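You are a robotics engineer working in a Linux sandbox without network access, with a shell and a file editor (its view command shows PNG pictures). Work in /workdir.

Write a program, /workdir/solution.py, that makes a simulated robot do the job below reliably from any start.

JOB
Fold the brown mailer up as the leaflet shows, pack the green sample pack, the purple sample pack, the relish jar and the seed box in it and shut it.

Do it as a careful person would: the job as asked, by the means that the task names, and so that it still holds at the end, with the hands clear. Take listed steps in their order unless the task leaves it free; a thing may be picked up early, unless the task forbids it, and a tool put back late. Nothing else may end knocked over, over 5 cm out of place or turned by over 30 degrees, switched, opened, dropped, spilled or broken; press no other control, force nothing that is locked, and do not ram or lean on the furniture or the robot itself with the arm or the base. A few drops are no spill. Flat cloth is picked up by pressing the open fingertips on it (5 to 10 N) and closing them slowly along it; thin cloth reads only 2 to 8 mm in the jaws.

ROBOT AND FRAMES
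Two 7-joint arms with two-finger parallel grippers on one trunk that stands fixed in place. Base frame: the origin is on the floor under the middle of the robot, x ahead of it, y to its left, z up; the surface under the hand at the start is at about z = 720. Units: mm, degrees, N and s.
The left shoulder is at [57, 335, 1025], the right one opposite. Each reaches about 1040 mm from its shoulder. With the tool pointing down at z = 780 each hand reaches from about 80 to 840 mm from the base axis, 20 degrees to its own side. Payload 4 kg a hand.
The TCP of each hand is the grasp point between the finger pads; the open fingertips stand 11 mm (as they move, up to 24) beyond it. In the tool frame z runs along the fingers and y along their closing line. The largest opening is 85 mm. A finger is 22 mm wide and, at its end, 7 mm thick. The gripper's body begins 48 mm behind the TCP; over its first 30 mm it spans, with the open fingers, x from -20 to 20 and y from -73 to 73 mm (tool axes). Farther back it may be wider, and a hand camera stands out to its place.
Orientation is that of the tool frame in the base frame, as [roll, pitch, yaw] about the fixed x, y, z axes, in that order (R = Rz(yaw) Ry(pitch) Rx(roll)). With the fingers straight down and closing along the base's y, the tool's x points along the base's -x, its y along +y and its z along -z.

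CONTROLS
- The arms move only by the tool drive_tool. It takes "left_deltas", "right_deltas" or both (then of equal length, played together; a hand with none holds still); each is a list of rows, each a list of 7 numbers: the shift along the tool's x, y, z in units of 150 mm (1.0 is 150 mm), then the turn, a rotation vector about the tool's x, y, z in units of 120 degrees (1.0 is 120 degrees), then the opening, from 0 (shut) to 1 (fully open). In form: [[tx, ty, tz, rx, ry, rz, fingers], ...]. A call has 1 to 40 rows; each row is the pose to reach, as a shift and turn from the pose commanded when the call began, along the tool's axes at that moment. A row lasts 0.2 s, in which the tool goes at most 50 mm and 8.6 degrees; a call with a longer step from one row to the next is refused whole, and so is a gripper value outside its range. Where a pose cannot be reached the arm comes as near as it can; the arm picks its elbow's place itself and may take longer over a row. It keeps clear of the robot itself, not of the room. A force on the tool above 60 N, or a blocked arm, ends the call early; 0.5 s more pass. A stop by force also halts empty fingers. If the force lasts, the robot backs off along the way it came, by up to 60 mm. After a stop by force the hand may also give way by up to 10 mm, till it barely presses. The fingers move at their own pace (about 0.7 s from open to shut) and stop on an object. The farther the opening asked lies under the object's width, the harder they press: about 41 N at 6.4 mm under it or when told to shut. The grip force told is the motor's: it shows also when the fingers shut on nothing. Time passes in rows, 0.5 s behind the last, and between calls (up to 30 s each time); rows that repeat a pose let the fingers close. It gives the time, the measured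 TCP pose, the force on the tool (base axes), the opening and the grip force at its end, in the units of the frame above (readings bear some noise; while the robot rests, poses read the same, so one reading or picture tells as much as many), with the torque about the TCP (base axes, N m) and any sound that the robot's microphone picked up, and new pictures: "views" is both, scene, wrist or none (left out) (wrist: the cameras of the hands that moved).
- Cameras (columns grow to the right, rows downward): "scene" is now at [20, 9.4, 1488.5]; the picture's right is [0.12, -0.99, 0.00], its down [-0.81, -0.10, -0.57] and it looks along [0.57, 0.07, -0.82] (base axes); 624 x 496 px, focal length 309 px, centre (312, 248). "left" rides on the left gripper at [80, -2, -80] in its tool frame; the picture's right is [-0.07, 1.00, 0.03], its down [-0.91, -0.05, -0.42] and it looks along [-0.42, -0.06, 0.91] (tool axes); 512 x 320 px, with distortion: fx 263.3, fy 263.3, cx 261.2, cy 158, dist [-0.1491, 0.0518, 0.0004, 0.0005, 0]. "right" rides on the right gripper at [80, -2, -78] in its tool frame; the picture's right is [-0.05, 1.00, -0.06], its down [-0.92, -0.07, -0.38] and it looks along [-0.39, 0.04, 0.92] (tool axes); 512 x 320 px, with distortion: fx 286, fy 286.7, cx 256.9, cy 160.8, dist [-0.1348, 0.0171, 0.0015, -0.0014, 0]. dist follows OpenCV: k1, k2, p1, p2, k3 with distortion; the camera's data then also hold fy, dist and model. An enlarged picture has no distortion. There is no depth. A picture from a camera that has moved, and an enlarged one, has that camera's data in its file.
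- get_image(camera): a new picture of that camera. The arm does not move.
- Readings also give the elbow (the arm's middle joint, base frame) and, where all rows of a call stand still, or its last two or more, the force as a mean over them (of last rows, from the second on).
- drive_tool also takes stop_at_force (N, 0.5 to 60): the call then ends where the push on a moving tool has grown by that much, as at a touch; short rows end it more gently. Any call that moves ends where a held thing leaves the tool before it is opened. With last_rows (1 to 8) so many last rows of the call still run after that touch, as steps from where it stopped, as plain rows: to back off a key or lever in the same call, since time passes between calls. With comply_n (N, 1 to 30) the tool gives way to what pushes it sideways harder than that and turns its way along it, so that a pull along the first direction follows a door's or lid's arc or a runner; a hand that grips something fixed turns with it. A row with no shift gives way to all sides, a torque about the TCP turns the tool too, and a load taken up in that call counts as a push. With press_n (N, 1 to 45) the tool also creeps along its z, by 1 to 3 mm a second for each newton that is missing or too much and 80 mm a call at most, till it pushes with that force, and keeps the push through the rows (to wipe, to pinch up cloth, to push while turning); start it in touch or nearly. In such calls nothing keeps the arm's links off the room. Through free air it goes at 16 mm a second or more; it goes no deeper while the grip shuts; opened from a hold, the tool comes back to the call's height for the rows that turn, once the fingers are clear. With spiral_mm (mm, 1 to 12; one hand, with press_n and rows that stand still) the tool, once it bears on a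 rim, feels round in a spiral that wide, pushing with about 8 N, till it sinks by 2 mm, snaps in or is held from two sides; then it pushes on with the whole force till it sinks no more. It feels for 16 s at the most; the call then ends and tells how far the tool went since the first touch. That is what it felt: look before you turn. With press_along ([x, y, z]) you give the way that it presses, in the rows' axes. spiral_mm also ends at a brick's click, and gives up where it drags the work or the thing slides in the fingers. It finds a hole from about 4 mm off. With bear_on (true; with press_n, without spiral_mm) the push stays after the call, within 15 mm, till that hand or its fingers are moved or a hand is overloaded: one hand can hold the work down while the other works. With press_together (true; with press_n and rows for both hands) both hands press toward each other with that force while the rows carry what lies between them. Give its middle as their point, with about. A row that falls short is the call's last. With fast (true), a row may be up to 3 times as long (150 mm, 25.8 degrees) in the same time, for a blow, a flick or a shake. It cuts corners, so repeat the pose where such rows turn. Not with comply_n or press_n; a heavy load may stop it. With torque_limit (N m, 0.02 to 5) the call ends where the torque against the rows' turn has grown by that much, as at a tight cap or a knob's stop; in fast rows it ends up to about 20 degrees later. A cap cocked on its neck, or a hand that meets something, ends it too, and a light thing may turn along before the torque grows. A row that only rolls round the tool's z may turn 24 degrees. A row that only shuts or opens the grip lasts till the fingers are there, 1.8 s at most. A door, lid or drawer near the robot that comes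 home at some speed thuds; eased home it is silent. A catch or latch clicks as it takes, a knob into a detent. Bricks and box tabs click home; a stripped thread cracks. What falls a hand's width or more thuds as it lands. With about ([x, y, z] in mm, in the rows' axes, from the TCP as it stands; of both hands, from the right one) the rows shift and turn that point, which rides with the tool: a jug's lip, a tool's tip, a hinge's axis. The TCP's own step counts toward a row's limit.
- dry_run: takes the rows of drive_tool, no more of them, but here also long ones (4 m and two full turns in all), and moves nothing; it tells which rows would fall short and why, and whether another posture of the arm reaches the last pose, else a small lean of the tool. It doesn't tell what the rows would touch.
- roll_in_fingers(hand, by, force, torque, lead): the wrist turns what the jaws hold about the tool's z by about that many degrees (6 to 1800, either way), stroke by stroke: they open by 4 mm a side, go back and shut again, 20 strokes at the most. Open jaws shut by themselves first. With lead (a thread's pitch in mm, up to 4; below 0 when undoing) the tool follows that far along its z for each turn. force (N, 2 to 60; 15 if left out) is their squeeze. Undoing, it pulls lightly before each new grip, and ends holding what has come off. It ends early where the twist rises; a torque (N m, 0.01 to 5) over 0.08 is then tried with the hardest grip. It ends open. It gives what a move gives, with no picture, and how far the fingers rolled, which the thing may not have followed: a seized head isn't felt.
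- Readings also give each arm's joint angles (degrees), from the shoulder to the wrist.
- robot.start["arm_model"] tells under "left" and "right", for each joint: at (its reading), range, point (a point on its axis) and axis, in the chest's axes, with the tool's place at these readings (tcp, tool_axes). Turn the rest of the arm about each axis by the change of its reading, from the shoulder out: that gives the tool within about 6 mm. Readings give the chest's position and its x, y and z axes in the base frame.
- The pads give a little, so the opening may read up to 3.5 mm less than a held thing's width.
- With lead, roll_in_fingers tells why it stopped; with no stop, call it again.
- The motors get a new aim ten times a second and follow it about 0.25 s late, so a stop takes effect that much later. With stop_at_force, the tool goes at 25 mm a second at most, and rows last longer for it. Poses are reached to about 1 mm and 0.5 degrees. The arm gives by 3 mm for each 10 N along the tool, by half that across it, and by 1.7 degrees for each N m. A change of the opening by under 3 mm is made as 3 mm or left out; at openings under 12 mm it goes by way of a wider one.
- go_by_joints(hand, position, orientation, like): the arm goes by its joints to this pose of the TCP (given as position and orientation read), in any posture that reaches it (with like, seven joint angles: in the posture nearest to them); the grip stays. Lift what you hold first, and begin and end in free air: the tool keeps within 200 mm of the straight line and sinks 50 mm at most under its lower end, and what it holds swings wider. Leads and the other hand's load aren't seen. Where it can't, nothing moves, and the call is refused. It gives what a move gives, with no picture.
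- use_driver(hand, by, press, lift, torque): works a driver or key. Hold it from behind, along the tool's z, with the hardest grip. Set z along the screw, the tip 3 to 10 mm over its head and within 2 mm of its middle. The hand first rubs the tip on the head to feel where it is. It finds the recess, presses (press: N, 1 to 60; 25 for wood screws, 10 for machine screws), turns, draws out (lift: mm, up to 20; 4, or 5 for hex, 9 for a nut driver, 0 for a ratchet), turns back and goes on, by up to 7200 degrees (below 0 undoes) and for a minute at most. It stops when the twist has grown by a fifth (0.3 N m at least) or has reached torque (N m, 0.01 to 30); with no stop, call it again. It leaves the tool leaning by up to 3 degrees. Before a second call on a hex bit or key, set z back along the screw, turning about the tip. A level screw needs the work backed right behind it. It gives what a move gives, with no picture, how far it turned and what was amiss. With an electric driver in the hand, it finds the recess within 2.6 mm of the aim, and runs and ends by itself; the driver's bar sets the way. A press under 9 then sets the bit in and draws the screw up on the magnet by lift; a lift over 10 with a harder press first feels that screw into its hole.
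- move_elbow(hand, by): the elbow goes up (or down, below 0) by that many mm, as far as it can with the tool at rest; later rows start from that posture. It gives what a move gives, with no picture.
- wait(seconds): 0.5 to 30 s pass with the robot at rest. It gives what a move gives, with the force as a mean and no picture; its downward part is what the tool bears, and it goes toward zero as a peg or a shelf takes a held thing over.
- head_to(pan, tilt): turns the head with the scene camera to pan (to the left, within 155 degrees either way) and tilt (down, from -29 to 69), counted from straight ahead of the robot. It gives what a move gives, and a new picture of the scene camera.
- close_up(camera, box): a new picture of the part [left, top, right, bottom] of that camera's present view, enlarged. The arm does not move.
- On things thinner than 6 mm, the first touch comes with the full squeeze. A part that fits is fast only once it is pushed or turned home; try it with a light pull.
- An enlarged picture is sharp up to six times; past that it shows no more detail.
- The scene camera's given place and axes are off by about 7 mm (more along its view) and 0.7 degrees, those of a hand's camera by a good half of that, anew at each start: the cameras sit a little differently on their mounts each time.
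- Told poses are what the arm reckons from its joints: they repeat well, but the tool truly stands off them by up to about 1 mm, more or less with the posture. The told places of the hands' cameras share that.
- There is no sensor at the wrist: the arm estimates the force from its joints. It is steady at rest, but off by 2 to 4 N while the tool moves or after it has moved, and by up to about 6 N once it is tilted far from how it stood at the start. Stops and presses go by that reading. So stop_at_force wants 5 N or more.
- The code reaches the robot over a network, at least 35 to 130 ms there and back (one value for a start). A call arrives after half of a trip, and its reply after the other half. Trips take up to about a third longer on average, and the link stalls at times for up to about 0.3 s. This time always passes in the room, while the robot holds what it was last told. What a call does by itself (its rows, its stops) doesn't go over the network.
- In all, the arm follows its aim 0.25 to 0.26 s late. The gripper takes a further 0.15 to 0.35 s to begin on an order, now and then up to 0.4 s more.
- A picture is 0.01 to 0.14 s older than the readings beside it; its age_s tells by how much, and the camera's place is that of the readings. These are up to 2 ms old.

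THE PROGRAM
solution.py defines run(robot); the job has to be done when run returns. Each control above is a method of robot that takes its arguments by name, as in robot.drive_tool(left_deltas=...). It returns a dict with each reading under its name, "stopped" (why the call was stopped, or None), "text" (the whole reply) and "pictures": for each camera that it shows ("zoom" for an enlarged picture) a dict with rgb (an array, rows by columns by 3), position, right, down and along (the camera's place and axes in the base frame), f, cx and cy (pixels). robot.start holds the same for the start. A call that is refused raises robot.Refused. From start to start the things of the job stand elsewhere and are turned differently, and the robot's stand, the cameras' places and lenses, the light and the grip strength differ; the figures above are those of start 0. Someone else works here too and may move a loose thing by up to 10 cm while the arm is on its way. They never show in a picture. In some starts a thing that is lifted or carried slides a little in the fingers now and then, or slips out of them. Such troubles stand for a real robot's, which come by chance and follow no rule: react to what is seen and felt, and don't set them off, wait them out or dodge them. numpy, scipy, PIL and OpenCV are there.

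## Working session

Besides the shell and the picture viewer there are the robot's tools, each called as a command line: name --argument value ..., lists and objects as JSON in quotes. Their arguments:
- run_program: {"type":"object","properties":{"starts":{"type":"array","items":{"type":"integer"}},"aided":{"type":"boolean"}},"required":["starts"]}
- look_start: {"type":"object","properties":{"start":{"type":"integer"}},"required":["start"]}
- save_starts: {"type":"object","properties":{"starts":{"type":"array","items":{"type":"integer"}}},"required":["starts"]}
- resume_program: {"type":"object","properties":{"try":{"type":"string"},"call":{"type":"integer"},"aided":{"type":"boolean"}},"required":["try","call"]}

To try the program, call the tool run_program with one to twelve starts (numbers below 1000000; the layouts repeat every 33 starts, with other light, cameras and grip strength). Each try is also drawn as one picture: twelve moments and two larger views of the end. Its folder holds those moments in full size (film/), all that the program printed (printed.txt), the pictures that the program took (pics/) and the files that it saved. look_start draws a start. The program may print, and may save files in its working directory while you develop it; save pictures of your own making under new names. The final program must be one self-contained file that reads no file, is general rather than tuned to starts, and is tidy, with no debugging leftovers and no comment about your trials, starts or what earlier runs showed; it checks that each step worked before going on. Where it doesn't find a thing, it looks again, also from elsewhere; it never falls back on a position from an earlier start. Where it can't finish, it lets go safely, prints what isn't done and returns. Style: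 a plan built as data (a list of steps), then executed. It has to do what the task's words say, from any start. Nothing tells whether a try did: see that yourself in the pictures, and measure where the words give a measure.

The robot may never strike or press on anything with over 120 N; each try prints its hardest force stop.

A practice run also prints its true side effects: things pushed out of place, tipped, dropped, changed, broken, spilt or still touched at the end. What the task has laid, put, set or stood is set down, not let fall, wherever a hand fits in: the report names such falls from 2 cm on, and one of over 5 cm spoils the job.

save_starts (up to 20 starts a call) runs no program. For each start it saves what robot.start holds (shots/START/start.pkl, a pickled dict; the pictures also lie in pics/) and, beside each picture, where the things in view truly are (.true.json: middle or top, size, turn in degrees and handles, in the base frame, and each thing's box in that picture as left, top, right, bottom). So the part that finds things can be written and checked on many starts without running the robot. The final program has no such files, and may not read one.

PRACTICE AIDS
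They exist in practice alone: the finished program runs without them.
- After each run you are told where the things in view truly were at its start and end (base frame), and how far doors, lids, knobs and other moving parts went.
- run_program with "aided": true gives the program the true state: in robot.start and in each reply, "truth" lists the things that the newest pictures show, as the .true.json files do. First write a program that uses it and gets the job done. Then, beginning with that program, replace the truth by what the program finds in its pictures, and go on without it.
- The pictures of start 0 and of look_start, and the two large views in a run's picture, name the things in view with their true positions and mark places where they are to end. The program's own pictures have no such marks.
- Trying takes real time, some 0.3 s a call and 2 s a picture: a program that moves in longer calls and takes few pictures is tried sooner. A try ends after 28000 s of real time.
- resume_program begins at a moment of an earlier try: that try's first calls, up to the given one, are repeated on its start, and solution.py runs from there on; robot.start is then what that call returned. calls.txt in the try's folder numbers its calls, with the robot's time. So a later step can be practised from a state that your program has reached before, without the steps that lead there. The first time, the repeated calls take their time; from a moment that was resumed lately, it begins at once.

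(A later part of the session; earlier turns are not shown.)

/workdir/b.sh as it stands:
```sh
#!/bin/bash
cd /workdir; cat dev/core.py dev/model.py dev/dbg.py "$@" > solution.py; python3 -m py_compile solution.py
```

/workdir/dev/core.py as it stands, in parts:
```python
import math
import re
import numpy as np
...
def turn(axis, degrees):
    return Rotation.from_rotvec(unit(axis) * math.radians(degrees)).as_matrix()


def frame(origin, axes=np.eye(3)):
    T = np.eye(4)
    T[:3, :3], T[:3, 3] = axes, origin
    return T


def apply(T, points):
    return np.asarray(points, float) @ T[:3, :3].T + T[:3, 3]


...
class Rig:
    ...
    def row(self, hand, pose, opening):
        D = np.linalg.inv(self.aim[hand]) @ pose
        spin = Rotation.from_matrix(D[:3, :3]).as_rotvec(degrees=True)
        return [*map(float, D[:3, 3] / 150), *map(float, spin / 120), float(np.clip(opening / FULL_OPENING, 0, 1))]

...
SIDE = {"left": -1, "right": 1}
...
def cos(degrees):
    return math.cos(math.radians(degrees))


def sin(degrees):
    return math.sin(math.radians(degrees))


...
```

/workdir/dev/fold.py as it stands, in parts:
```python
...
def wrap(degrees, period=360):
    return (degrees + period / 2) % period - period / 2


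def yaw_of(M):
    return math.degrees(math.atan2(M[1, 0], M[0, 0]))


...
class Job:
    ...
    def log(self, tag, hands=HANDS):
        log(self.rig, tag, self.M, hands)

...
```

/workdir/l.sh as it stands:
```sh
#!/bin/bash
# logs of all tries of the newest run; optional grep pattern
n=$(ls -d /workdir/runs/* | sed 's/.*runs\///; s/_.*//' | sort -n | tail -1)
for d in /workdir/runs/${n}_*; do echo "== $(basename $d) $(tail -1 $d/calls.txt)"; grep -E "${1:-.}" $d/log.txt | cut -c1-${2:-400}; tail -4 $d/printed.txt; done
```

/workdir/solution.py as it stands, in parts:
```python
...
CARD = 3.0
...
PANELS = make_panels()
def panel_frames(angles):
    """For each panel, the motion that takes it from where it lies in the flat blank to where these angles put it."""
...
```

```bash
cd /workdir; ./l.sh . 170
```

```text
== 035_start18 61 97.8 s drive_tool
left [-62.8, 22.8, -88.1, 92.7, 23.0, 86.8, 83.6] [121.9, 475.2, 1415.0] 5.5
right [-63.1, 22.9, -88.3, 92.9, 22.9, 86.7, 83.6] [121.0, -476.0, 1414.9] 9.3
STOP 17.9 stopped in row 15 (left hand): the force on the tool changed by as much as was asked; the commanded pose now lies on the row's line, as far along as the tool go
table 719.8382323260719 720.0 [ 0.2 -1.4  1.5]
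sample pack [38.0, 76.0, 32.0] left 90 14 ease28 36.3 6.5 [ 1.  0. 15.] 0 [-0.3 -1.3  1.1] [43.7, 51.7, 78.7, 67.8]
sample pack [38.0, 76.0, 32.0] left -90 14 ease47 36.3 6.3 [ 1. -1. 14.] 0 [-0.5 -1.4 -0.3] [81.5, 21.8, 64.2, -11.4]
STOP 67.6 ['right hand out of reach, approached as far as the arm can: row 10 (row 10: joint 6 at its end (1 is at the shoulder); short by 24.0 mm and 5.0 degrees)']
relish jar [44.0, 44.0, 35.0] right 90 14 ease3 43.6 17.2 [ 0. -1. 16.] 0 [-0.5 -1.9 -0.8] [33.0, 18.0, 89.4, 10.2]
STOP 83.0 ['right hand out of reach, approached as far as the arm can: row 2 (row 2: joint 4, 6 at its end (1 is at the shoulder); short by 12.0 mm and 2.0 degrees)']
seed box [40.0, 62.0, 19.0] right -90 -10 ease52 39.6 11.0 [ 0.  0. 15.] 0 [-0.7 -2.2 -0.9] [55.0, -88.2, 83.9, 16.2]
== 035_start20 61 104.7 s drive_tool
left [-63.1, 22.7, -87.9, 92.8, 22.7, 86.5, 83.9] [121.2, 475.0, 1414.9] 5.1
right [-62.6, 22.5, -87.2, 92.6, 22.4, 86.7, 83.9] [121.1, -473.1, 1415.9] 17.6
STOP 26.8 stopped in row 19 (right hand): the force on the tool changed by as much as was asked; the commanded pose now lies on the row's line, as far along as the tool g
table 712.0383404428986 712.0 [-0.9 -1.1  1.2]
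sample pack [35.0, 70.0, 33.0] right -90 -10 ease8 33.3 4.9 [ 1.  1. 16.] 0 [-0.9  0.1  0.1] [34.9, 30.0, 66.0, -19.6]
sample pack [35.0, 70.0, 33.0] left -90 -50 ease7 33.3 6.6 [ 0.  0. 13.] 0 [ 0.9 -0.4 -0.9] [32.1, 58.9, 25.5, -55.4]
relish jar [47.0, 47.0, 36.0] left 90 14 ease69 46.9 18.5 [ 0.  1. 14.] 0 [ 1.   0.5 -1.6] [78.1, 43.2, 70.6, 6.0]
seed box [40.0, 61.0, 18.0] right -90 14 ease82 39.3 12.2 [ 0.  0. 15.] 0 [-0.2 -1.   0.5] [62.5, 60.8, 67.1, 79.5]
== 035_start27 51 80.7 s drive_tool
left [-62.5, 22.9, -88.0, 92.6, 23.0, 87.0, 83.5] [123.0, 474.9, 1415.0] 5.5
right [-63.4, 22.8, -88.4, 92.9, 22.8, 86.5, 84.0] [120.0, -476.1, 1415.1] 9.1
STOP 17.0 stopped in row 11 (right hand): the force on the tool changed by as much as was asked; the commanded pose now lies on the row's line, as far along as the tool g
table 726.2383764816577 726.0 [1.4 1.6 0.2]
sample pack [38.0, 76.0, 33.0] left -90 14 ease66 36.8 7.6 [-1.  1. 14.] 0 [ 1.2  0.2 -0.3] [97.0, 14.8, 52.3, -45.4]
sample pack [38.0, 76.0, 33.0] left 90 14 ease48 36.8 7.7 [-1.  0. 14.] 0 [ 0.8  0.  -1.1] [53.6, 30.0, 81.9, -5.6]
relish jar [50.0, 50.0, 36.0] right -90 14 ease10 50.6 20.4 [-1. -1. 15.] 0 [ 1.9  1.6 -1.2] [81.6, 66.4, 55.8, 110.9]
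no grasp {'name': 'seed box', 'centre': [771.0, -264.0, 736.0], 'size': [37.0, 57.0, 19.0], 'yaw': -179.0, 'tilt': 0, 'foot_top_z': [726.0, 745.0]}
== 035_start3 61 90.9 s drive_tool
left [-62.8, 22.9, -87.7, 92.6, 22.6, 86.8, 84.0] [122.0, 476.0, 1415.1] 5.2
right [-63.0, 22.5, -88.0, 93.0, 22.9, 86.4, 83.8] [120.0, -474.1, 1416.0] 9.4
STOP 18.1 stopped in row 15 (right hand): the force on the tool changed by as much as was asked; the commanded pose now lies on the row's line, as far along as the tool g
table 717.1382323260718 717.0 [ 0.4 -0.9  2. ]
sample pack [36.0, 71.0, 32.0] left -90 -10 ease8 32.4 0.1 [-37. -67.   0.] 0 [ 0.5  1.5 -1.2] [34.6, 35.4, 67.4, -10.0]
sample pack [36.0, 71.0, 32.0] left -90 14 ease158 34.6 5.5 [ 0.  0. 15.] 0 [-1.2  0.6 -0.7] [101.0, 64.3, 57.9, 48.4]
relish jar [45.0, 45.0, 37.0] right 90 -40 ease17 45.4 17.6 [ 0.  1. 14.] 0 [ 3.4 -2.1 -0.9] [37.8, 19.5, 47.3, 58.0]
seed box [39.0, 61.0, 17.0] right 90 14 ease73 38.9 9.3 [-1.  1. 14.] 0 [-1.2 -1.3 -0.2] [58.9, 60.7, 69.8, 80.5]
== 035_start7 61 108.7 s drive_tool
left [-63.2, 22.8, -88.5, 93.0, 23.1, 86.6, 83.4] [120.9, 476.0, 1415.0] 5.1
right [-63.4, 22.8, -88.5, 93.0, 22.9, 86.5, 83.5] [119.9, -476.0, 1415.0] 9.1
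STOP 16.7 stopped in row 11 (right hand): the force on the tool changed by as much as was asked; the commanded pose now lies on the row's line, as far along as the tool g
table 725.6383764816577 725.0 [0.6 0.2 1.7]
sample pack [34.0, 68.0, 33.0] left 90 14 ease49 32.9 6.0 [ 0.  2. 14.] 0 [ 1.7 -1.6  1.2] [82.0, 30.9, 66.9, -11.8]
sample pack [34.0, 68.0, 33.0] right -90 14 ease22 32.9 6.2 [ 0.  1. 13.] 0 [-0.2  0.2 -1.3] [41.0, 0.2, 72.2, -86.3]
relish jar [46.0, 46.0, 32.0] left -90 14 ease37 42.1 0.0 [-51.  36.   0.] 0 [-0.1  0.6 -1.2] [61.1, -3.5, 48.4, -141.3]
seed box [39.0, 60.0, 17.0] right -90 -40 ease16 38.4 7.1 [ 0. -1. 15.] 0 [ 0.4  0.3 -0.5] [35.7, 13.9, 53.1, 68.0]
== 035_start9 61 109.7 s drive_tool
left [-63.0, 22.7, -88.0, 92.7, 22.8, 86.7, 83.8] [120.9, 474.9, 1414.8] 13.8
right [-62.9, 22.7, -87.9, 92.8, 22.7, 86.5, 83.8] [120.9, -474.9, 1415.1] 18.9
STOP 28.2 stopped in row 19 (left hand): the force on the tool changed by as much as was asked; the commanded pose now lies on the row's line, as far along as the tool go
table 712.4382683649958 712.0 [0.1 0.5 0.8]
sample pack [34.0, 68.0, 35.0] right -90 -20 ease0 30.4 0.0 [61. 53.  0.] 0 [-0.4 -0.9  1.1] [30.2, 45.2, 62.3, -43.0]
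sample pack [34.0, 68.0, 35.0] left -90 14 ease47 32.3 6.4 [ 0. -1. 15.] 0 [ 0.7  0.9 -1.1] [74.7, 21.9, 67.0, -19.6]
relish jar [45.0, 45.0, 36.0] left -90 14 ease6 45.2 17.5 [ 0. -1. 15.] 0 [-0.1  0.5 -0.7] [79.4, 70.3, 57.8, 111.4]
seed box [39.0, 60.0, 19.0] right -90 14 ease51 38.4 9.0 [ 0.  0. 15.] 0 [-1.4  1.8  1. ] [57.9, 28.4, 76.5, -30.9]
```

```bash
cd /workdir && cp dev/x.py dev/survey_x.py
python3 - <<'E'
import pickle,cv2,numpy as np
rows=[]
for s in (7,9,18,20):
    D=pickle.load(open(f'runs/035_start{s}/data.pkl','rb'))
    if s==7: print([(d['tag'],d['pic']['rgb'].shape[:2],round(d['pic']['f'])) for d in D]); print({k:v for k,v in D[1]['pic'].items() if k!='rgb'})
    r=[cv2.resize(d['pic']['rgb'],(400,250),interpolation=cv2.INTER_AREA) for d in D if d['tag'].startswith('near')]
    rows.append(np.hstack(r))
cv2.imwrite('/tmp/t.png',np.vstack(rows)[...,::-1])
E
```

```text
[('base', (496, 624), 262), ('all', (496, 624), 479), ('blank', (496, 624), 1040), ('item0', (496, 624), 1775), ('item1', (496, 624), 2041), ('item2', (496, 624), 2149), ('item3', (496, 624), 2333), ('cal0', (320, 512), 234), ('cal0', (320, 512), 219), ('cal1', (320, 512), 234), ('cal1', (320, 512), 219), ('near0', (320, 512), 335), ('held0', (320, 512), 332), ('near1', (320, 512), 293), ('held1', (320, 512), 293), ('near2', (320, 512), 335), ('held2', (320, 512), 332), ('near3', (320, 512), 293), ('held3', (320, 512), 293)]
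{'position': array([2.4100e+01, 1.0000e-01, 1.4928e+03]), 'right': array([ 5.e-04, -1.e+00,  0.e+00]), 'down': array([-7.885e-01, -4.000e-04, -6.151e-01]), 'along': array([ 6.151e-01,  3.000e-04, -7.885e-01]), 'f': 478.9, 'cx': 312.9, 'cy': 240.7, 'age_s': 0.026}
```

View /tmp/t.png

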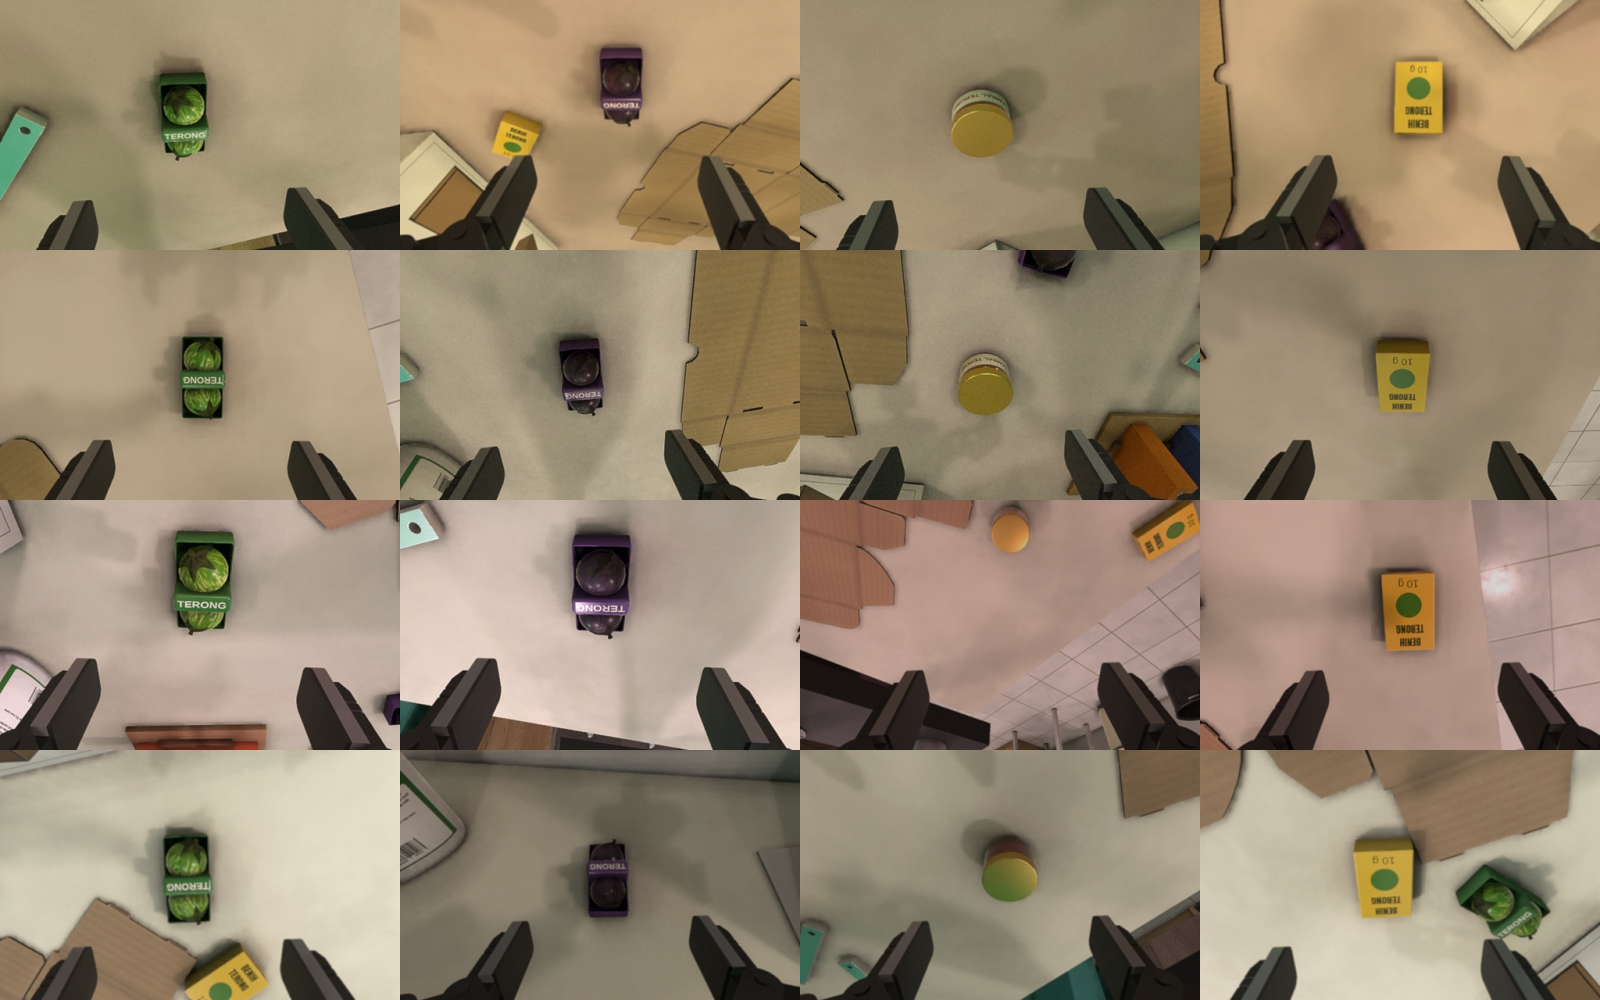

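```bash
cd /workdir && python3 - <<'E'
import pickle,cv2,numpy as np
A=[];C=[]
for s in (3,7,9,18,20,27):
    D=pickle.load(open(f'runs/035_start{s}/data.pkl','rb'))
    A.append(D[1]['pic']['rgb'][60:420])
    if s in(7,9): C+=[cv2.resize(d['pic']['rgb'],(468,292),interpolation=cv2.INTER_AREA) for d in D if d['tag'].startswith('cal')]
cv2.imwrite('/tmp/t.png',np.vstack([np.hstack(A[:3]),np.hstack(A[3:]),np.hstack(C[:4]),np.hstack(C[4:])])[...,::-1])
E
```

```text
(no output)
```

View /tmp/t.png

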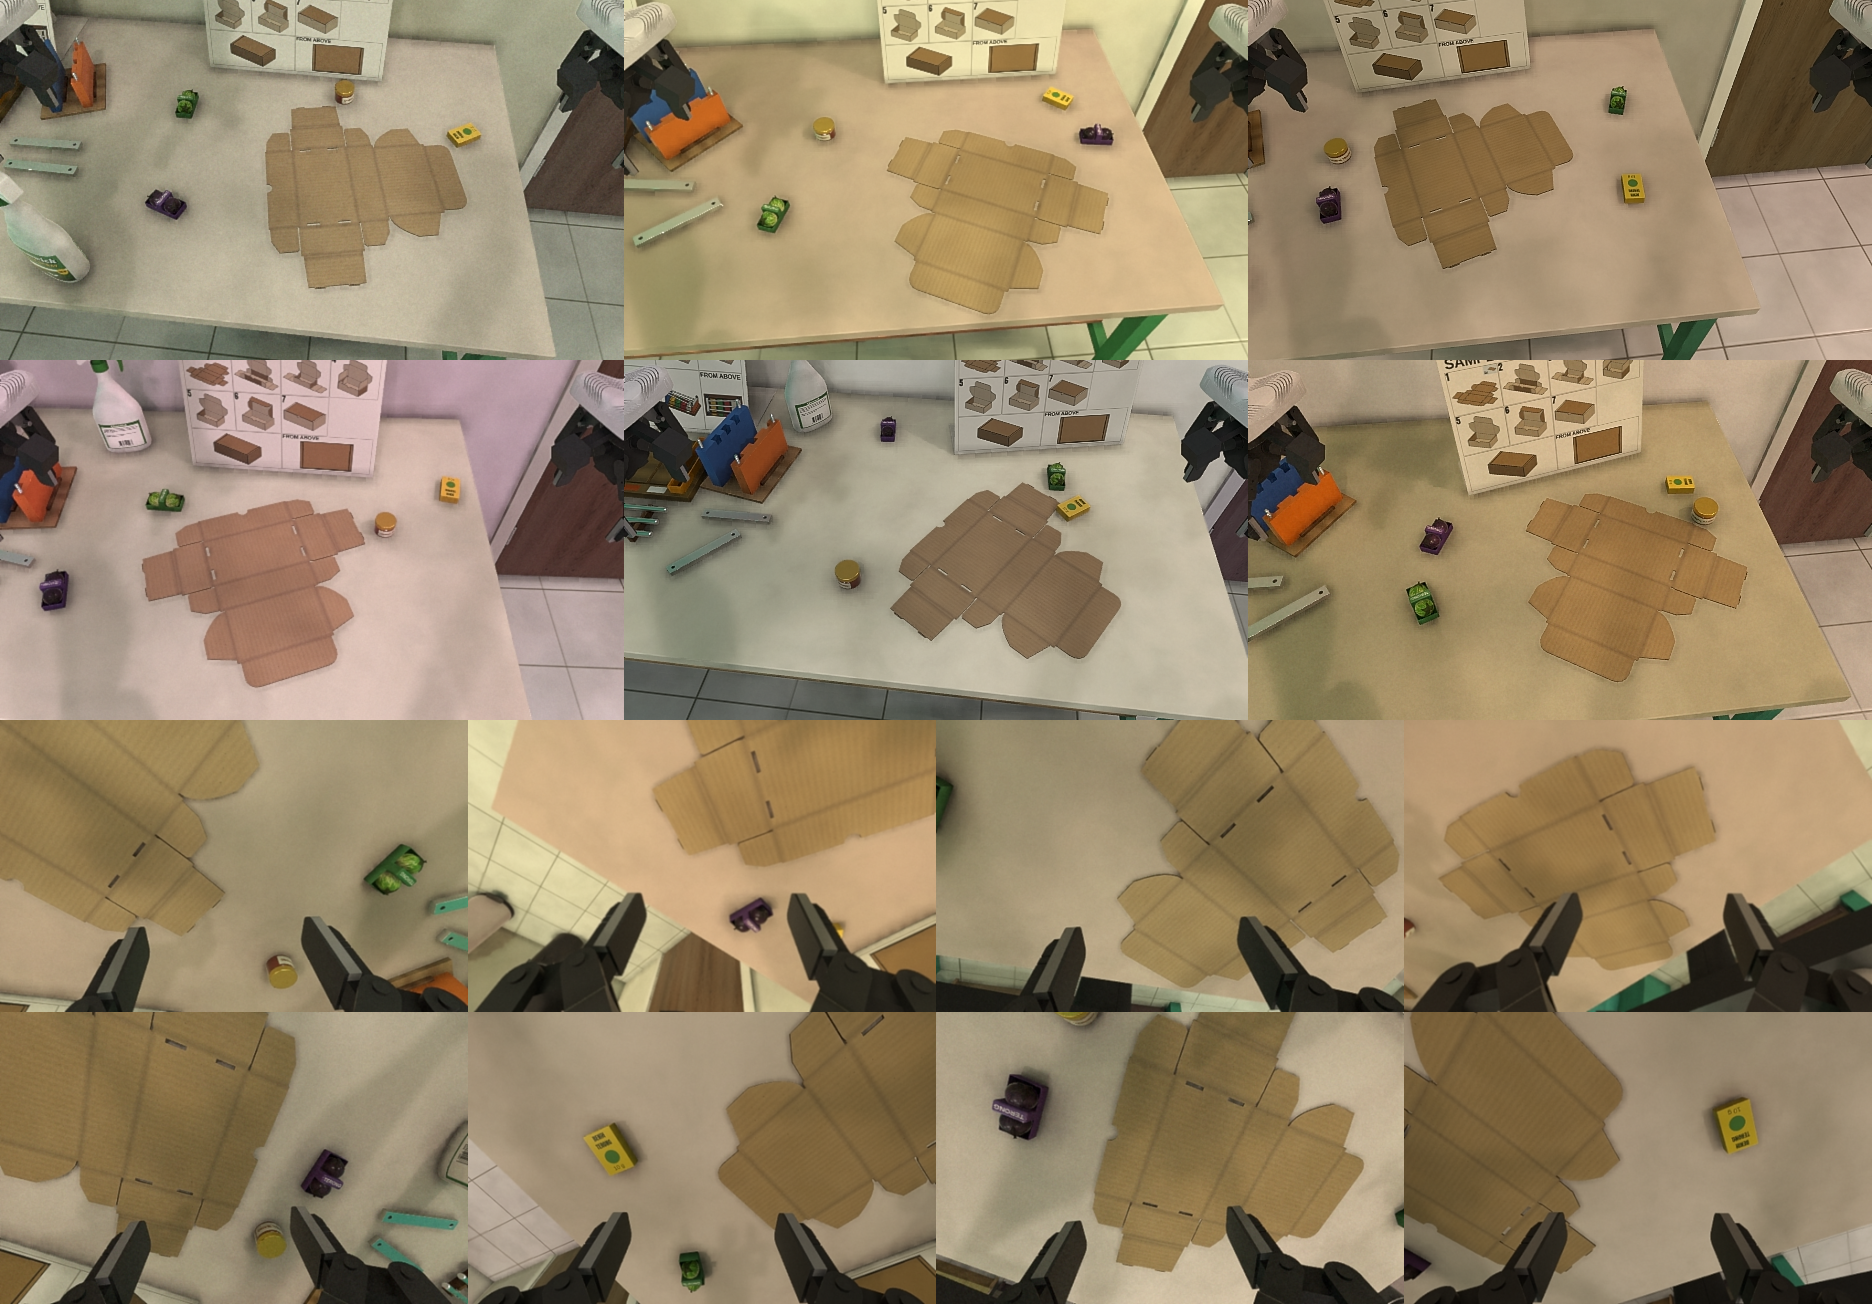

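```bash
cd /workdir && cat > /tmp/c.py <<'E'
import pickle,cv2,numpy as np,json,glob,sys
sys.path.insert(0,'/workdir'); import solution as S
np.set_printoptions(precision=2,suppress=True)
def proj(p,P):
    d=np.array(P,float)-p['position']; z=d@p['along']; return np.c_[p['cx']+p['f']*(d@p['right'])/z,p['cy']+p['f']*(d@p['down'])/z]
ims=[]
for s in (7,9,18,20,27):
    D=pickle.load(open(f'runs/035_start{s}/data.pkl','rb')); row=[]
    for d in [D[1],D[8],D[9]]:
        L=np.log(cv2.GaussianBlur(d['pic']['rgb'].astype('f4'),(0,0),.8)+8)
        y=(L[...,0]+L[...,1])/2-L[...,2]; y=y-np.percentile(y[60:260],35)
        row.append(cv2.resize(cv2.applyColorMap(np.clip((y+.2)/1.2*255,0,255).astype('u1'),cv2.COLORMAP_TURBO)[(60 if d is D[1] else 0):420],(400,230),interpolation=cv2.INTER_AREA))
    ims.append(np.vstack(row))
cv2.imwrite('/tmp/t.png',np.hstack(ims))
E
python3 /tmp/c.py
```

```text
(no output)
```

View /tmp/t.png

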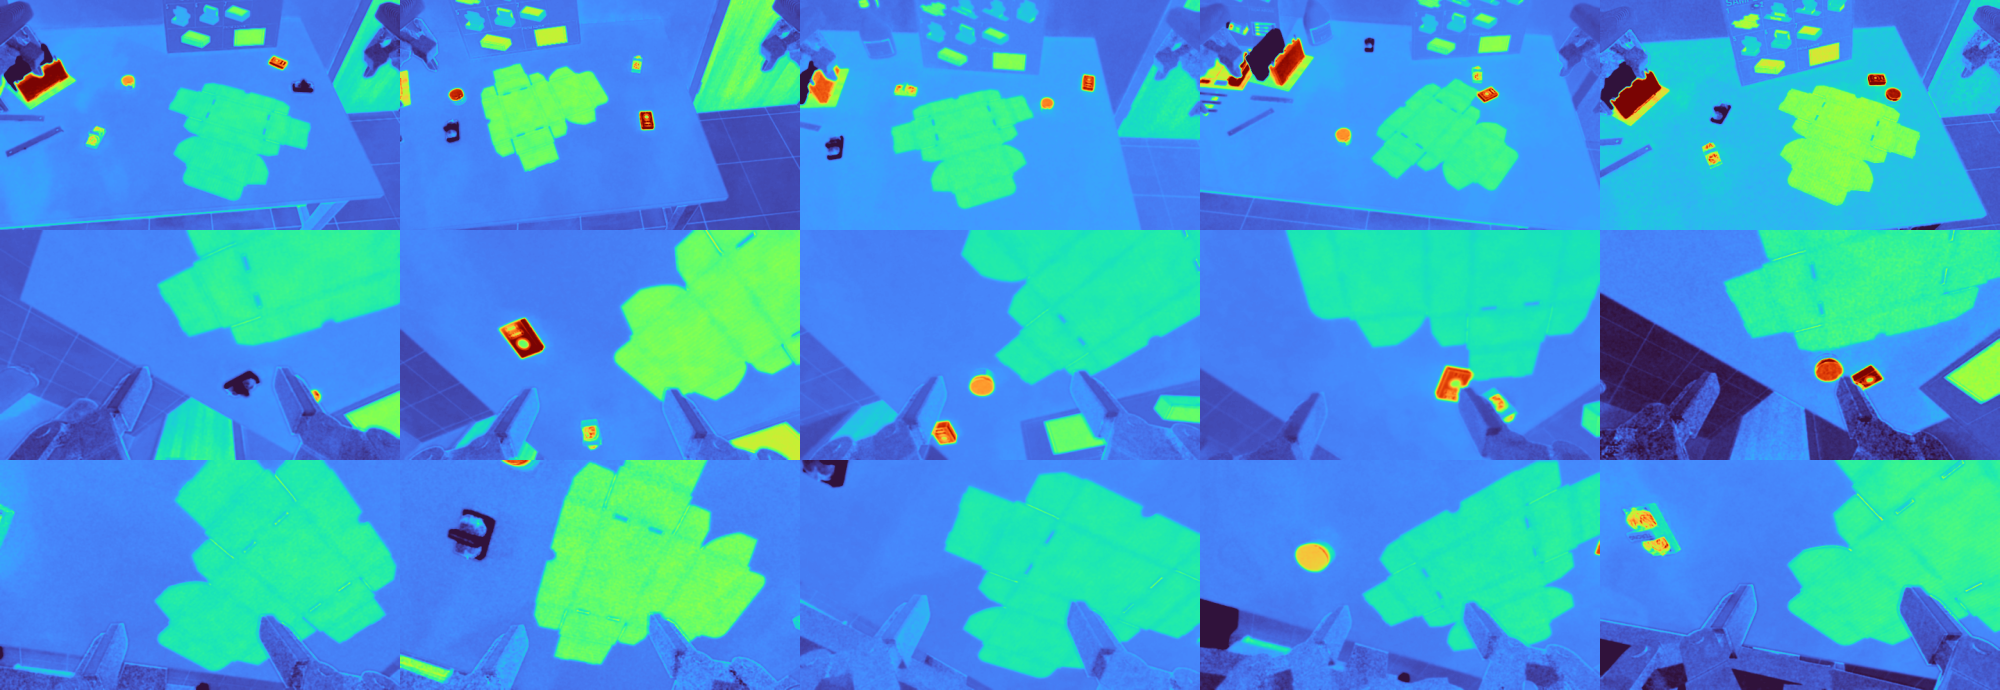

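```bash
cd /workdir && cat > dev/see.py <<'E'


def place(x, y, z, yaw):
    return frame((x, y, z), turn(Z, yaw))


def mailer_solids(M, angles):
    """The mailer as convex solids, each given by its corners."""
    return [apply(M @ T, [(x, y, z) for x, y in PANELS[name][3] for z in (0, CARD)]) for name, T in panel_frames(angles).items()]


def block(width, length, low, high):
    return np.array([(x * width / 2, y * length / 2, z) for x in (-1, 1) for y in (-1, 1) for z in (low, high)])


def rings(levels, y=0.0):
    return np.array([(r * cos(a), y + r * sin(a), z) for r, z in levels for a in range(0, 360, 15)])


# Shapes are in units of the thing's width and height; x runs across its width.
PACK = [block(1, 2, 0, 0.55), block(1, 0.36, 0, 1)] + [
    rings([(0.44 * cos(a), 0.52 + 0.46 * sin(a)) for a in range(0, 90, 20)], y) for y in (-0.47, 0.47)]
Kind = namedtuple("Kind", "shape width height yaws colour")
GOODS = {
    "seed box": Kind([block(1, 1.55, 0, 1)], 40, 18, range(0, 180, 15), lambda v: (v.yellow - 0.55) / 0.2),
    "green sample pack": Kind(PACK, 36, 33.5, range(0, 180, 15), lambda v: (v.green - 0.2) / 0.12),
    "purple sample pack": Kind(PACK, 36, 33.5, range(0, 180, 15),
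                               lambda v: np.minimum((v.dark - 0.55) / 0.25 - 5 * v.yellow, (0.15 - v.green) / 0.1)),
    "relish jar": Kind([rings([(0.5, 0.76), (0.5, 1)])], 47.5, 34, [0], lambda v: (v.gold - 0.42) / 0.15),
}


def goods_solids(name, T, width, height):
    return [apply(T, solid * [width, width, height]) for solid in GOODS[name].shape]


def filled(outlines, shape):
    mask = np.zeros(shape, np.uint8)
    for corners in outlines:
        cv2.fillConvexPoly(mask, cv2.convexHull(np.round(corners * 16).astype(np.int32)), 1, shift=4)
    return mask


def grown(mask, pixels):
    return (cv2.distanceTransform(1 - mask, cv2.DIST_L2, 3) <= pixels).astype(np.uint8)


def sample(image, pixels, outside=0.0):
    return cv2.remap(image, pixels.astype(np.float32), None, cv2.INTER_LINEAR, borderValue=outside)


class View:
    """A picture with its camera. mount is how that camera truly sits against its told pose."""

    def __init__(self, picture, camera, mount):
        self.camera, self.mount = camera, mount
        self.told = frame(picture["position"], np.column_stack([picture[k] for k in ("right", "down", "along")]))
        self.focus, self.centre = picture["f"], np.array([picture["cx"], picture["cy"]])
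        self.logs = np.log(cv2.GaussianBlur(picture["rgb"].astype(np.float32), (0, 0), 0.8) + 8)
        self.shape = self.logs.shape[:2]

    def pose(self, mount=None):
        mount = self.mount if mount is None else mount
        return self.told @ frame(mount[:3], Rotation.from_rotvec(mount[3:], degrees=True).as_matrix())

    def project(self, solids, mount=None):
        inverse = np.linalg.inv(self.pose(mount))
        seen = [apply(inverse, points) for points in solids]
        return [self.centre + self.focus * p[..., :2] / np.maximum(p[..., 2:], 20) for p in seen]

    def cover(self, solids):
        return filled(self.project(solids), self.shape)

    def balance(self, solids):
        """Counts all colours from that of the table, which is taken from around these solids."""
        cover = self.cover(solids)
        red, green, blue = np.moveaxis(self.logs - np.median(self.logs[grown(cover, 60) > cover], axis=0), -1, 0)
        self.yellow, self.gold, self.green = (red + green) / 2 - blue, green - blue, green - red
        self.dark = -(red + green + blue) / 3
        level = np.clip(np.median(self.yellow[cover > 0]) / 2, 0.12, 0.22)
        self.card = np.clip(self.yellow / level - 1, -0.8, 0.8) / 0.8
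        return self

    def evidence(self, name):
        return np.clip(GOODS[name].colour(self), -1, 1)


def table_grid(middle, reach, cell):
    steps = [np.arange(-(r // cell), r // cell + 1) * cell for r in reach]
    return np.stack(np.meshgrid(*steps, [0.0], indexing="ij"), -1)[:, :, 0] + middle


def search(view, evidence, solids_at, near, reach, yaws, clutter=None, cell=3.0):
    """Where, within reach of a point on the table, a shape's outline matches best: (match from 0 to 1, point, yaw)."""
    eye, best = view.pose()[:3, 3], (0.0, np.array(near, float), yaws[0])
    for _ in range(2):
        spot, matches = best[1], []
        shadows = [[((eye + (s - eye) * (spot[2] - eye[2]) / (s[:, 2:] - eye[2]) - spot) / cell)[:, 1::-1]
                    for s in solids_at(place(*spot, yaw))] for yaw in yaws]
        half = int(max(np.abs(s).max() for shadow in shadows for s in shadow)) + 6
        grid = table_grid(near, np.add(reach, half * cell), cell)
        inner, outer = (sample(e, view.project([grid])[0]) for e in (evidence, evidence if clutter is None else clutter))
        for yaw, shadow in zip(yaws, shadows):
            inside = filled([s + half for s in shadow], (2 * half + 1,) * 2)
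            means = [cv2.matchTemplate(image, (mask / mask.sum()).astype(np.float32), cv2.TM_CCORR)
                     for image, mask in ((inner, inside), (outer, grown(inside, 4) - inside))]
            _, match, _, (column, row) = cv2.minMaxLoc((means[0] - means[1]) / 2)
            matches.append((match, grid[row + half, column + half], yaw))
        best = max(matches, key=lambda m: m[0])
    return best


def rim(outlines, shape):
    """Points along the outer rim of some outlines: the two corners that each lies between, its share, its normal."""
    marks, first = [], 0
    for corners in outlines:
        hull = cv2.convexHull(corners.astype(np.float32), returnPoints=False)[:, 0]
        for a, b in zip(hull, np.roll(hull, -1)):
            side = corners[b] - corners[a]
            length = np.linalg.norm(side)
            count = min(int(length / 3 + 0.7), 200)
            marks += [(first + a, first + b, (k + 0.5) / count, side[1] / length, -side[0] / length) for k in range(count)]
        first += len(corners)
    marks = np.array(marks).reshape(-1, 5)
    beyond = on_rim(marks, outlines)[:, None] + marks[:, None, 3:] * np.array([[1.5], [3], [6]])
    return marks[sample(filled(outlines, shape).astype(np.float32), beyond, 1.0).max(axis=1) < 0.5]


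def on_rim(marks, outlines):
    corners = np.vstack(outlines)
    return corners[marks[:, 0].astype(int)] * (1 - marks[:, 2:3]) + corners[marks[:, 1].astype(int)] * marks[:, 2:3]


def fit(sights, guess, spread, reaches=(14, 9, 5, 4, 4)):
    """Adjusts values till the outlines that they give lie on the edges seen. Returns them and the share that does.

    A sight is an evidence picture with the function that draws the outlines in it. spread is how far each value
    may be expected to lie from the guess.
    """
    guess, spread = np.array(guess, float), np.array(spread, float)
    values, on_edge = guess.copy(), 0.0
    for reach in reaches:
        slopes, misses = [], []
        steps = np.arange(-reach, reach, 0.125)
        for evidence, draw in sights:
            outlines = draw(values)
            marks = rim(outlines, evidence.shape)
            if not len(marks):
                continue
            points, normals = on_rim(marks, outlines), marks[:, 3:]
            profile = np.cumsum(sample(evidence, points[:, None] + normals[:, None] * steps[:, None]), axis=1)
            misses.append(steps[profile.argmax(axis=1)])
            slopes.append(np.column_stack([((on_rim(marks, draw(values + nudge)) - points) * normals).sum(axis=1) * 100
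                                           for nudge in np.diag(spread / 100)]))
        if not slopes:
            break
        slopes, misses = np.vstack(slopes), np.concatenate(misses)
        found = np.abs(misses) < reach - 0.5
        weights = found * 1.0
        for scale in (reach / 2, reach / 4, 1.0, 1.0):
            weighted = slopes.T * weights * 0.3
            change = np.linalg.solve(weighted @ slopes + np.eye(len(guess)), weighted @ misses - (values - guess) / spread)
            left = misses - slopes @ change
            weights = found / (1 + (left / scale) ** 2) ** 2
        values, on_edge = values + change * spread, float(np.mean(found & (np.abs(left) < 2)))
    return values, on_edge


def calibrate(views, M):
    """How the cameras truly sit on their mounts and where the flat blank lies, from several views of it."""
    cameras = sorted({v.camera for v in views})
    flat = mailer_solids(np.eye(4), {})

    def sight(view):
        first = 3 + 6 * cameras.index(view.camera)
        return view.card, lambda p: view.project([apply(place(*p[:2], M[2, 3], p[2]), s) for s in flat], p[first:first + 6])

    values, on_edge = fit([sight(v) for v in views], [*M[:2, 3], yaw_of(M)] + [0] * 6 * len(cameras),
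                          [20, 20, 3] + [s for c in cameras for s in ([4, 4, 6, .4, .4, .4] if c == "scene" else [2.5, 2.5, 3.5, .25, .25, .25])],
                          reaches=(30, 20, 12, 6, 4, 4))
    return dict(zip(cameras, values[3:].reshape(-1, 6))), place(*values[:2], M[2, 3], values[2]), on_edge
E
sed -i 's/^import re$/import re\nfrom collections import namedtuple/' dev/core.py
./b.sh dev/see.py dev/fold.py dev/lid.py
cat > dev/ev.py <<'E'
import pickle,cv2,numpy as np,json,glob,sys,time
sys.path.insert(0,'/workdir'); import solution as S
from solution import *
np.set_printoptions(precision=2,suppress=True)
def true_M(truth,z):
    m=[t for t in truth if t['name']=='brown mailer'][0]; return place(*m['centre'][:2],z,m['yaw'])
def fine_M(truths,z):
    """flat blank pose averaged over all listed parts"""
    T={t['name']:t for tr_ in truths for t in tr_ or []}; M=true_M(list(T.values()),z); A=[];B=[]
    C={'':(0,0),'front wall':(0,-85.3),'back wall':(0,85.5),'lid':(0,169),'tuck flap':(0,249.7)}
    for h,s in SIDE.items(): C.update({h+' outer wall':(s*127.3,0),h+' wall top':(s*159.7,0),h+' inner wall':(s*191.5,0)})
    for k,c in C.items():
        t=T.get(('brown mailer '+k).strip())
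        if t: A.append(c);B.append(t['centre'][:2])
    A=np.array(A)@[1,1j];B=np.array(B)@[1,1j]; r=((B-B.mean())*np.conj(A-A.mean())).sum(); r/=abs(r); o=B.mean()-r*A.mean()
    return place(o.real,o.imag,z,np.degrees(np.angle(r)))
def err(M,T): return np.r_[(M-T)[:2,3],wrap(yaw_of(M)-yaw_of(T))]
def overlay(view,solids,k=1):
    im=cv2.resize(np.clip(np.exp(view.logs)-8,0,255).astype('u1'),None,fx=k,fy=k,interpolation=cv2.INTER_CUBIC); o=view.project(solids)
    for p in on_rim(rim(o,view.shape),o): cv2.circle(im,tuple(np.round((p+.5)*k-.5).astype(int)),0 if k<2 else 1,(255,0,0),-1)
    return im
E
cat > /tmp/c.py <<'E'
import sys; sys.path.insert(0,'/workdir/dev')
from ev import *
ims=[]
for s in (3,7,9,18,20,27):
    D={d['tag']+d['cam'][0]*(d['tag'][:3]=='cal'):d for d in pickle.load(open(f'runs/035_start{s}/data.pkl','rb'))}
    z=D['cal0l']['table']; T=fine_M([d['truth'] for d in D.values()],z); t0=time.time()
    V=lambda k,m=None:View(D[k]['pic'],D[k]['cam'],np.zeros(6) if m is None else m[D[k]['cam']])
    v=V('all').balance(mailer_solids(place(520,0,720,-90),{}))
    m,p,yaw=search(v,v.card,lambda M:mailer_solids(M,{}),(600,0,720),(250,380),range(0,360,4),cell=5)
    M=place(*p[:2],z,yaw); t1=time.time()
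    views=[V(k).balance(mailer_solids(M,{})) for k in('blank','cal0l','cal0r','cal1l','cal1r')]
    mounts,M2,q=calibrate(views,M)
    print(s,f'{m:.2f}',err(M,T),err(M2,T),f'{q:.2f}',mounts['scene'],f'{t1-t0:.1f} {time.time()-t1:.1f}s',[err(calibrate([views[i] for i in ii],M)[1],T) for ii in((1,3),(2,4))])
    pickle.dump(mounts,open(f'runs/035_start{s}/mounts.pkl','wb'))
E
python3 /tmp/c.py
```

```text
3 0.89 [23.85  8.74 -1.67] [ 0.16 -0.06 -0.08] 0.93 [ 2.24  3.49  2.63 -0.82  0.29 -0.28] 0.7 0.4s [array([0.34, 0.36, 0.09]), array([ 0.57, -0.46, -0.18])]
7 0.91 [ 2.87 -5.77 -1.53] [-0.08  0.04  0.04] 0.91 [-4.81  5.82 -0.13  0.48  0.06 -0.17] 0.7 0.4s [array([-0.71,  0.42, -0.15]), array([ 0.24, -0.61, -0.12])]
9 0.94 [11.22  2.03  0.  ] [-0.45  0.73  0.03] 0.92 [ 2.55  4.61  6.83 -0.36 -0.22 -0.14] 0.7 0.4s [array([0.06, 1.27, 0.27]), array([-0.77,  0.01,  0.11])]
18 0.91 [-7.61 10.31  0.15] [0.21 0.66 0.1 ] 0.90 [ 2.85 -0.63 -2.48  0.39  0.47  0.13] 0.7 0.4s [array([0.5 , 0.9 , 0.26]), array([ 2.39, -0.23, -0.62])]
20 0.86 [-6.94  5.96  0.73] [-0.98 -0.02  0.16] 0.90 [ 2.38  1.6  -7.12  0.19 -0.04  0.07] 0.7 0.4s [array([-0.54,  0.14,  0.43]), array([-0.07, -0.19, -0.13])]
27 0.92 [ 4.5  -2.22 -0.61] [0.28 0.88 0.22] 0.90 [-8.36 -0.11 -5.37  0.06  0.27  0.2 ] 0.7 0.4s [array([-0.09,  1.07,  0.09]), array([0.22, 0.53, 0.19])]
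```

```bash
cd /workdir && cat >> dev/see.py <<'E'


class Thing:
    """One of the goods, where it was last seen."""

    def __init__(self, name, point, yaw):
        self.name, self.point, self.yaw = name, np.array(point, float), yaw
        self.width, self.height = GOODS[name].width, GOODS[name].height

    def solids(self):
        return goods_solids(self.name, place(*self.point, self.yaw), self.width, self.height)


def find_thing(view, name, near, reach, known=()):
    """That one of the goods, if the view shows it within reach of a point. known things are left aside."""
    kind, evidence = GOODS[name], view.evidence(name)
    clutter = np.maximum(evidence, np.clip((view.dark - 0.7) / 0.2, -1, 0))
    taken = grown(view.cover([s for thing in known for s in thing.solids()]), 2) > 0
    evidence[taken] = clutter[taken] = -1
    match, point, yaw = search(view, evidence, lambda T: goods_solids(name, T, kind.width, kind.height), near, reach, kind.yaws, clutter)
    values, on_edge = fit([(evidence, lambda p: view.project(goods_solids(name, place(*p[:2], near[2], p[2]), *p[3:])))],
                          [*point[:2], yaw, kind.width, kind.height], [6, 6, 12, 2, 1.2])
    thing = Thing(name, (*values[:2], near[2]), values[2])
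    thing.width, thing.height = values[3:]
    thing.match, thing.on_edge = match, on_edge
    return thing
E
./b.sh dev/see.py dev/fold.py dev/lid.py
cat > /tmp/c.py <<'E'
import sys; sys.path.insert(0,'/workdir/dev')
from ev import *
np.set_printoptions(precision=1,suppress=True)
ims=[]
def cmp(th,truth):
    t=min([t for t in truth if t['name'] in th.name],key=lambda t:np.linalg.norm(th.point[:2]-t['centre'][:2]))
    return f"{th.match:.2f}/{th.on_edge:.2f} "+str(np.r_[th.point[:2]-t['centre'][:2],wrap(th.yaw-t['yaw'],180)*('jar' not in th.name),th.width-t['size'][0],th.height-t['size'][2]])
for s in (3,7,9,18,20,27):
    D={d['tag']:d for d in pickle.load(open(f'runs/035_start{s}/data.pkl','rb'))}; m=pickle.load(open(f'runs/035_start{s}/mounts.pkl','rb'))
    z=D['cal0']['table']; V=lambda k:View(D[k]['pic'],D[k]['cam'],m[D[k]['cam']]); M=true_M(D['all']['truth'],z)
    v=V('all').balance(mailer_solids(M,{})); known=[]
    for name in GOODS:
        th=find_thing(v,name,(680,0,z),(340,510),known); known.append(th)
        second=find_thing(v,name,(680,0,z),(340,510),known)
        line=f"{s} {name[:4]} {cmp(th,D['all']['truth'])} 2nd {second.match:.2f}"
        for k in D:
            if k[:4]=='near' and np.linalg.norm(apply(D[k]['poses'][D[k]['cam']],90*Z)[:2]-th.point[:2])<50:
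                w=V(k).balance(th.solids()); t2=find_thing(w,name,th.point,(40,40)); line+=' | '+cmp(t2,D[k]['truth'])
                c=w.project([th.point+15*Z])[0]; ims.append(cv2.getRectSubPix(overlay(w,t2.solids(),1.5),(170,230),tuple(c*1.5)))
        print(line)
while len(ims)%8: ims.append(ims[0]*0)
cv2.imwrite('/tmp/t.png',np.vstack([np.hstack(ims[i:i+8]) for i in range(0,len(ims),8)])[...,::-1])
E
python3 /tmp/c.py
```

```text
3 seed 0.63/0.94 [ 0.3  0.3  3.8 -1.7  0.5] 2nd 0.36 | 0.76/1.00 [ 0.9 -0.4 -0.5 -0.7 -0.5]
3 gree 0.69/1.00 [-0.3 -0.9  1.  -2.7  1.2] 2nd 0.18 | 0.62/0.90 [ 0.6  0.6  0.5 -1.9  1.6]
3 purp 0.79/1.00 [-0.1 -0.7 -0.3 -0.3  1.5] 2nd 0.45 | 0.75/0.66 [-0.5  1.4  0.1 -0.3  1.3]
3 reli 0.62/0.77 [ 0.4  2.3  0.   1.3 -3.1] 2nd 0.07 | 0.77/1.00 [ 0.2  0.1  0.  -0.9 -3.4]
7 seed 0.63/0.57 [ 1.2  0.8 15.   0.   0.9] 2nd 0.36 | 0.68/1.00 [-0.7  0.2 -0.4 -1.4  0.6]
7 gree 0.64/1.00 [ 0.7 -0.6  1.  -1.9  0.1] 2nd 0.18 | 0.65/0.84 [-0.1  0.1  0.4 -0.8 -0.2]
7 purp 0.73/0.96 [-0.4  2.1  0.9 -0.8  0.1] 2nd 0.12 | 0.76/0.84 [ 0.1  0.6  0.  -0.   0.4]
7 reli 0.62/0.73 [-2.9 -2.8 -0.   0.   1.9] 2nd 0.34 | 0.74/0.96 [-1.6  1.6 -0.  -2.6  1.5]
9 seed 0.75/1.00 [ 1.3  1.7 -1.  -1.4 -1.3] 2nd 0.53 | 0.60/0.93 [-0.1 -0.3 -0.3 -1.9 -1.1]
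9 gree 0.64/0.96 [ 0.8  1.6  1.5 -0.9 -1.7] 2nd 0.07 | 0.62/0.94 [-0.8  0.3  0.2 -0.8 -1.5]
9 purp 0.80/1.00 [ 0.6  0.7 -0.2  1.5 -1.5] 2nd 0.11 | 0.76/0.62 [ 0.1  1.7  1.2  2.3 -1.3]
9 reli 0.81/1.00 [-0.8 -0.1  0.   1.2 -2. ] 2nd 0.12 | 0.81/0.99 [-0.1  0.6  0.  -0.  -2.1]
18 seed 0.71/1.00 [ 2.8  1.7 -2.3 -2.1 -1.4] 2nd 0.30 | 0.81/1.00 [ 0.3  0.1 -0.1 -0.7 -1.2]
18 gree 0.57/0.90 [-2.4  0.5 -1.5 -3.7  1.2] 2nd 0.02 | 0.59/0.90 [-0.9 -0.9 -0.5 -1.6  0.1]
18 purp 0.78/0.83 [ 0.1 -1.6  0.3 -0.3  1.7] 2nd 0.47 | 0.76/0.74 [ 4.3  0.6  0.5 -0.2  1.6]
18 reli 0.47/0.42 [-3.1  7.8  0.   3.3 -1. ] 2nd 0.00 | 0.50/0.90 [ 0.3  0.2  0.  -3.3 -1.5]
20 seed 0.65/1.00 [-0.1  2.7  0.6 -2.6 -0.5] 2nd 0.35 | 0.67/0.99 [ 0.8 -0.3 -0.2 -1.1 -1.5]
20 gree 0.55/0.63 [-2.2  1.9 -5.4 -0.6  0.3] 2nd 0.30 | 0.50/0.73 [ 0.1 -0.5  0.8 -1.7  0.6]
20 purp 0.83/1.00 [ 0.   2.3 -1.8  1.2  0.5] 2nd 0.43 | 0.79/0.77 [-2.3  0.4 -0.7 -0.2  0.3]
20 reli 0.62/0.96 [-0.1 -0.1 -0.  -1.8 -2.1] 2nd 0.28 | 0.72/0.97 [-1.8  1.  -0.  -1.3 -2. ]
27 seed 0.71/0.73 [ 2.   3.1 -9.   1.3 -1.3] 2nd 0.54
27 gree 0.81/0.96 [-2.2 -1.9 -0.7 -1.8  0.5] 2nd 0.04 | 0.69/0.88 [-1.4 -0.5  0.3 -0.9  0.8]
27 purp 0.87/0.96 [-2.3 -0.6  0.5 -1.   0.7] 2nd 0.35 | 0.76/0.62 [ 1.3 -1.   1.3 -0.1  0.7]
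27 reli 0.87/1.00 [ 0.6  3.6 -0.  -2.  -2. ] 2nd 0.31 | 0.90/0.86 [ 0.1  1.5 -0.  -1.1 -1.6]
```

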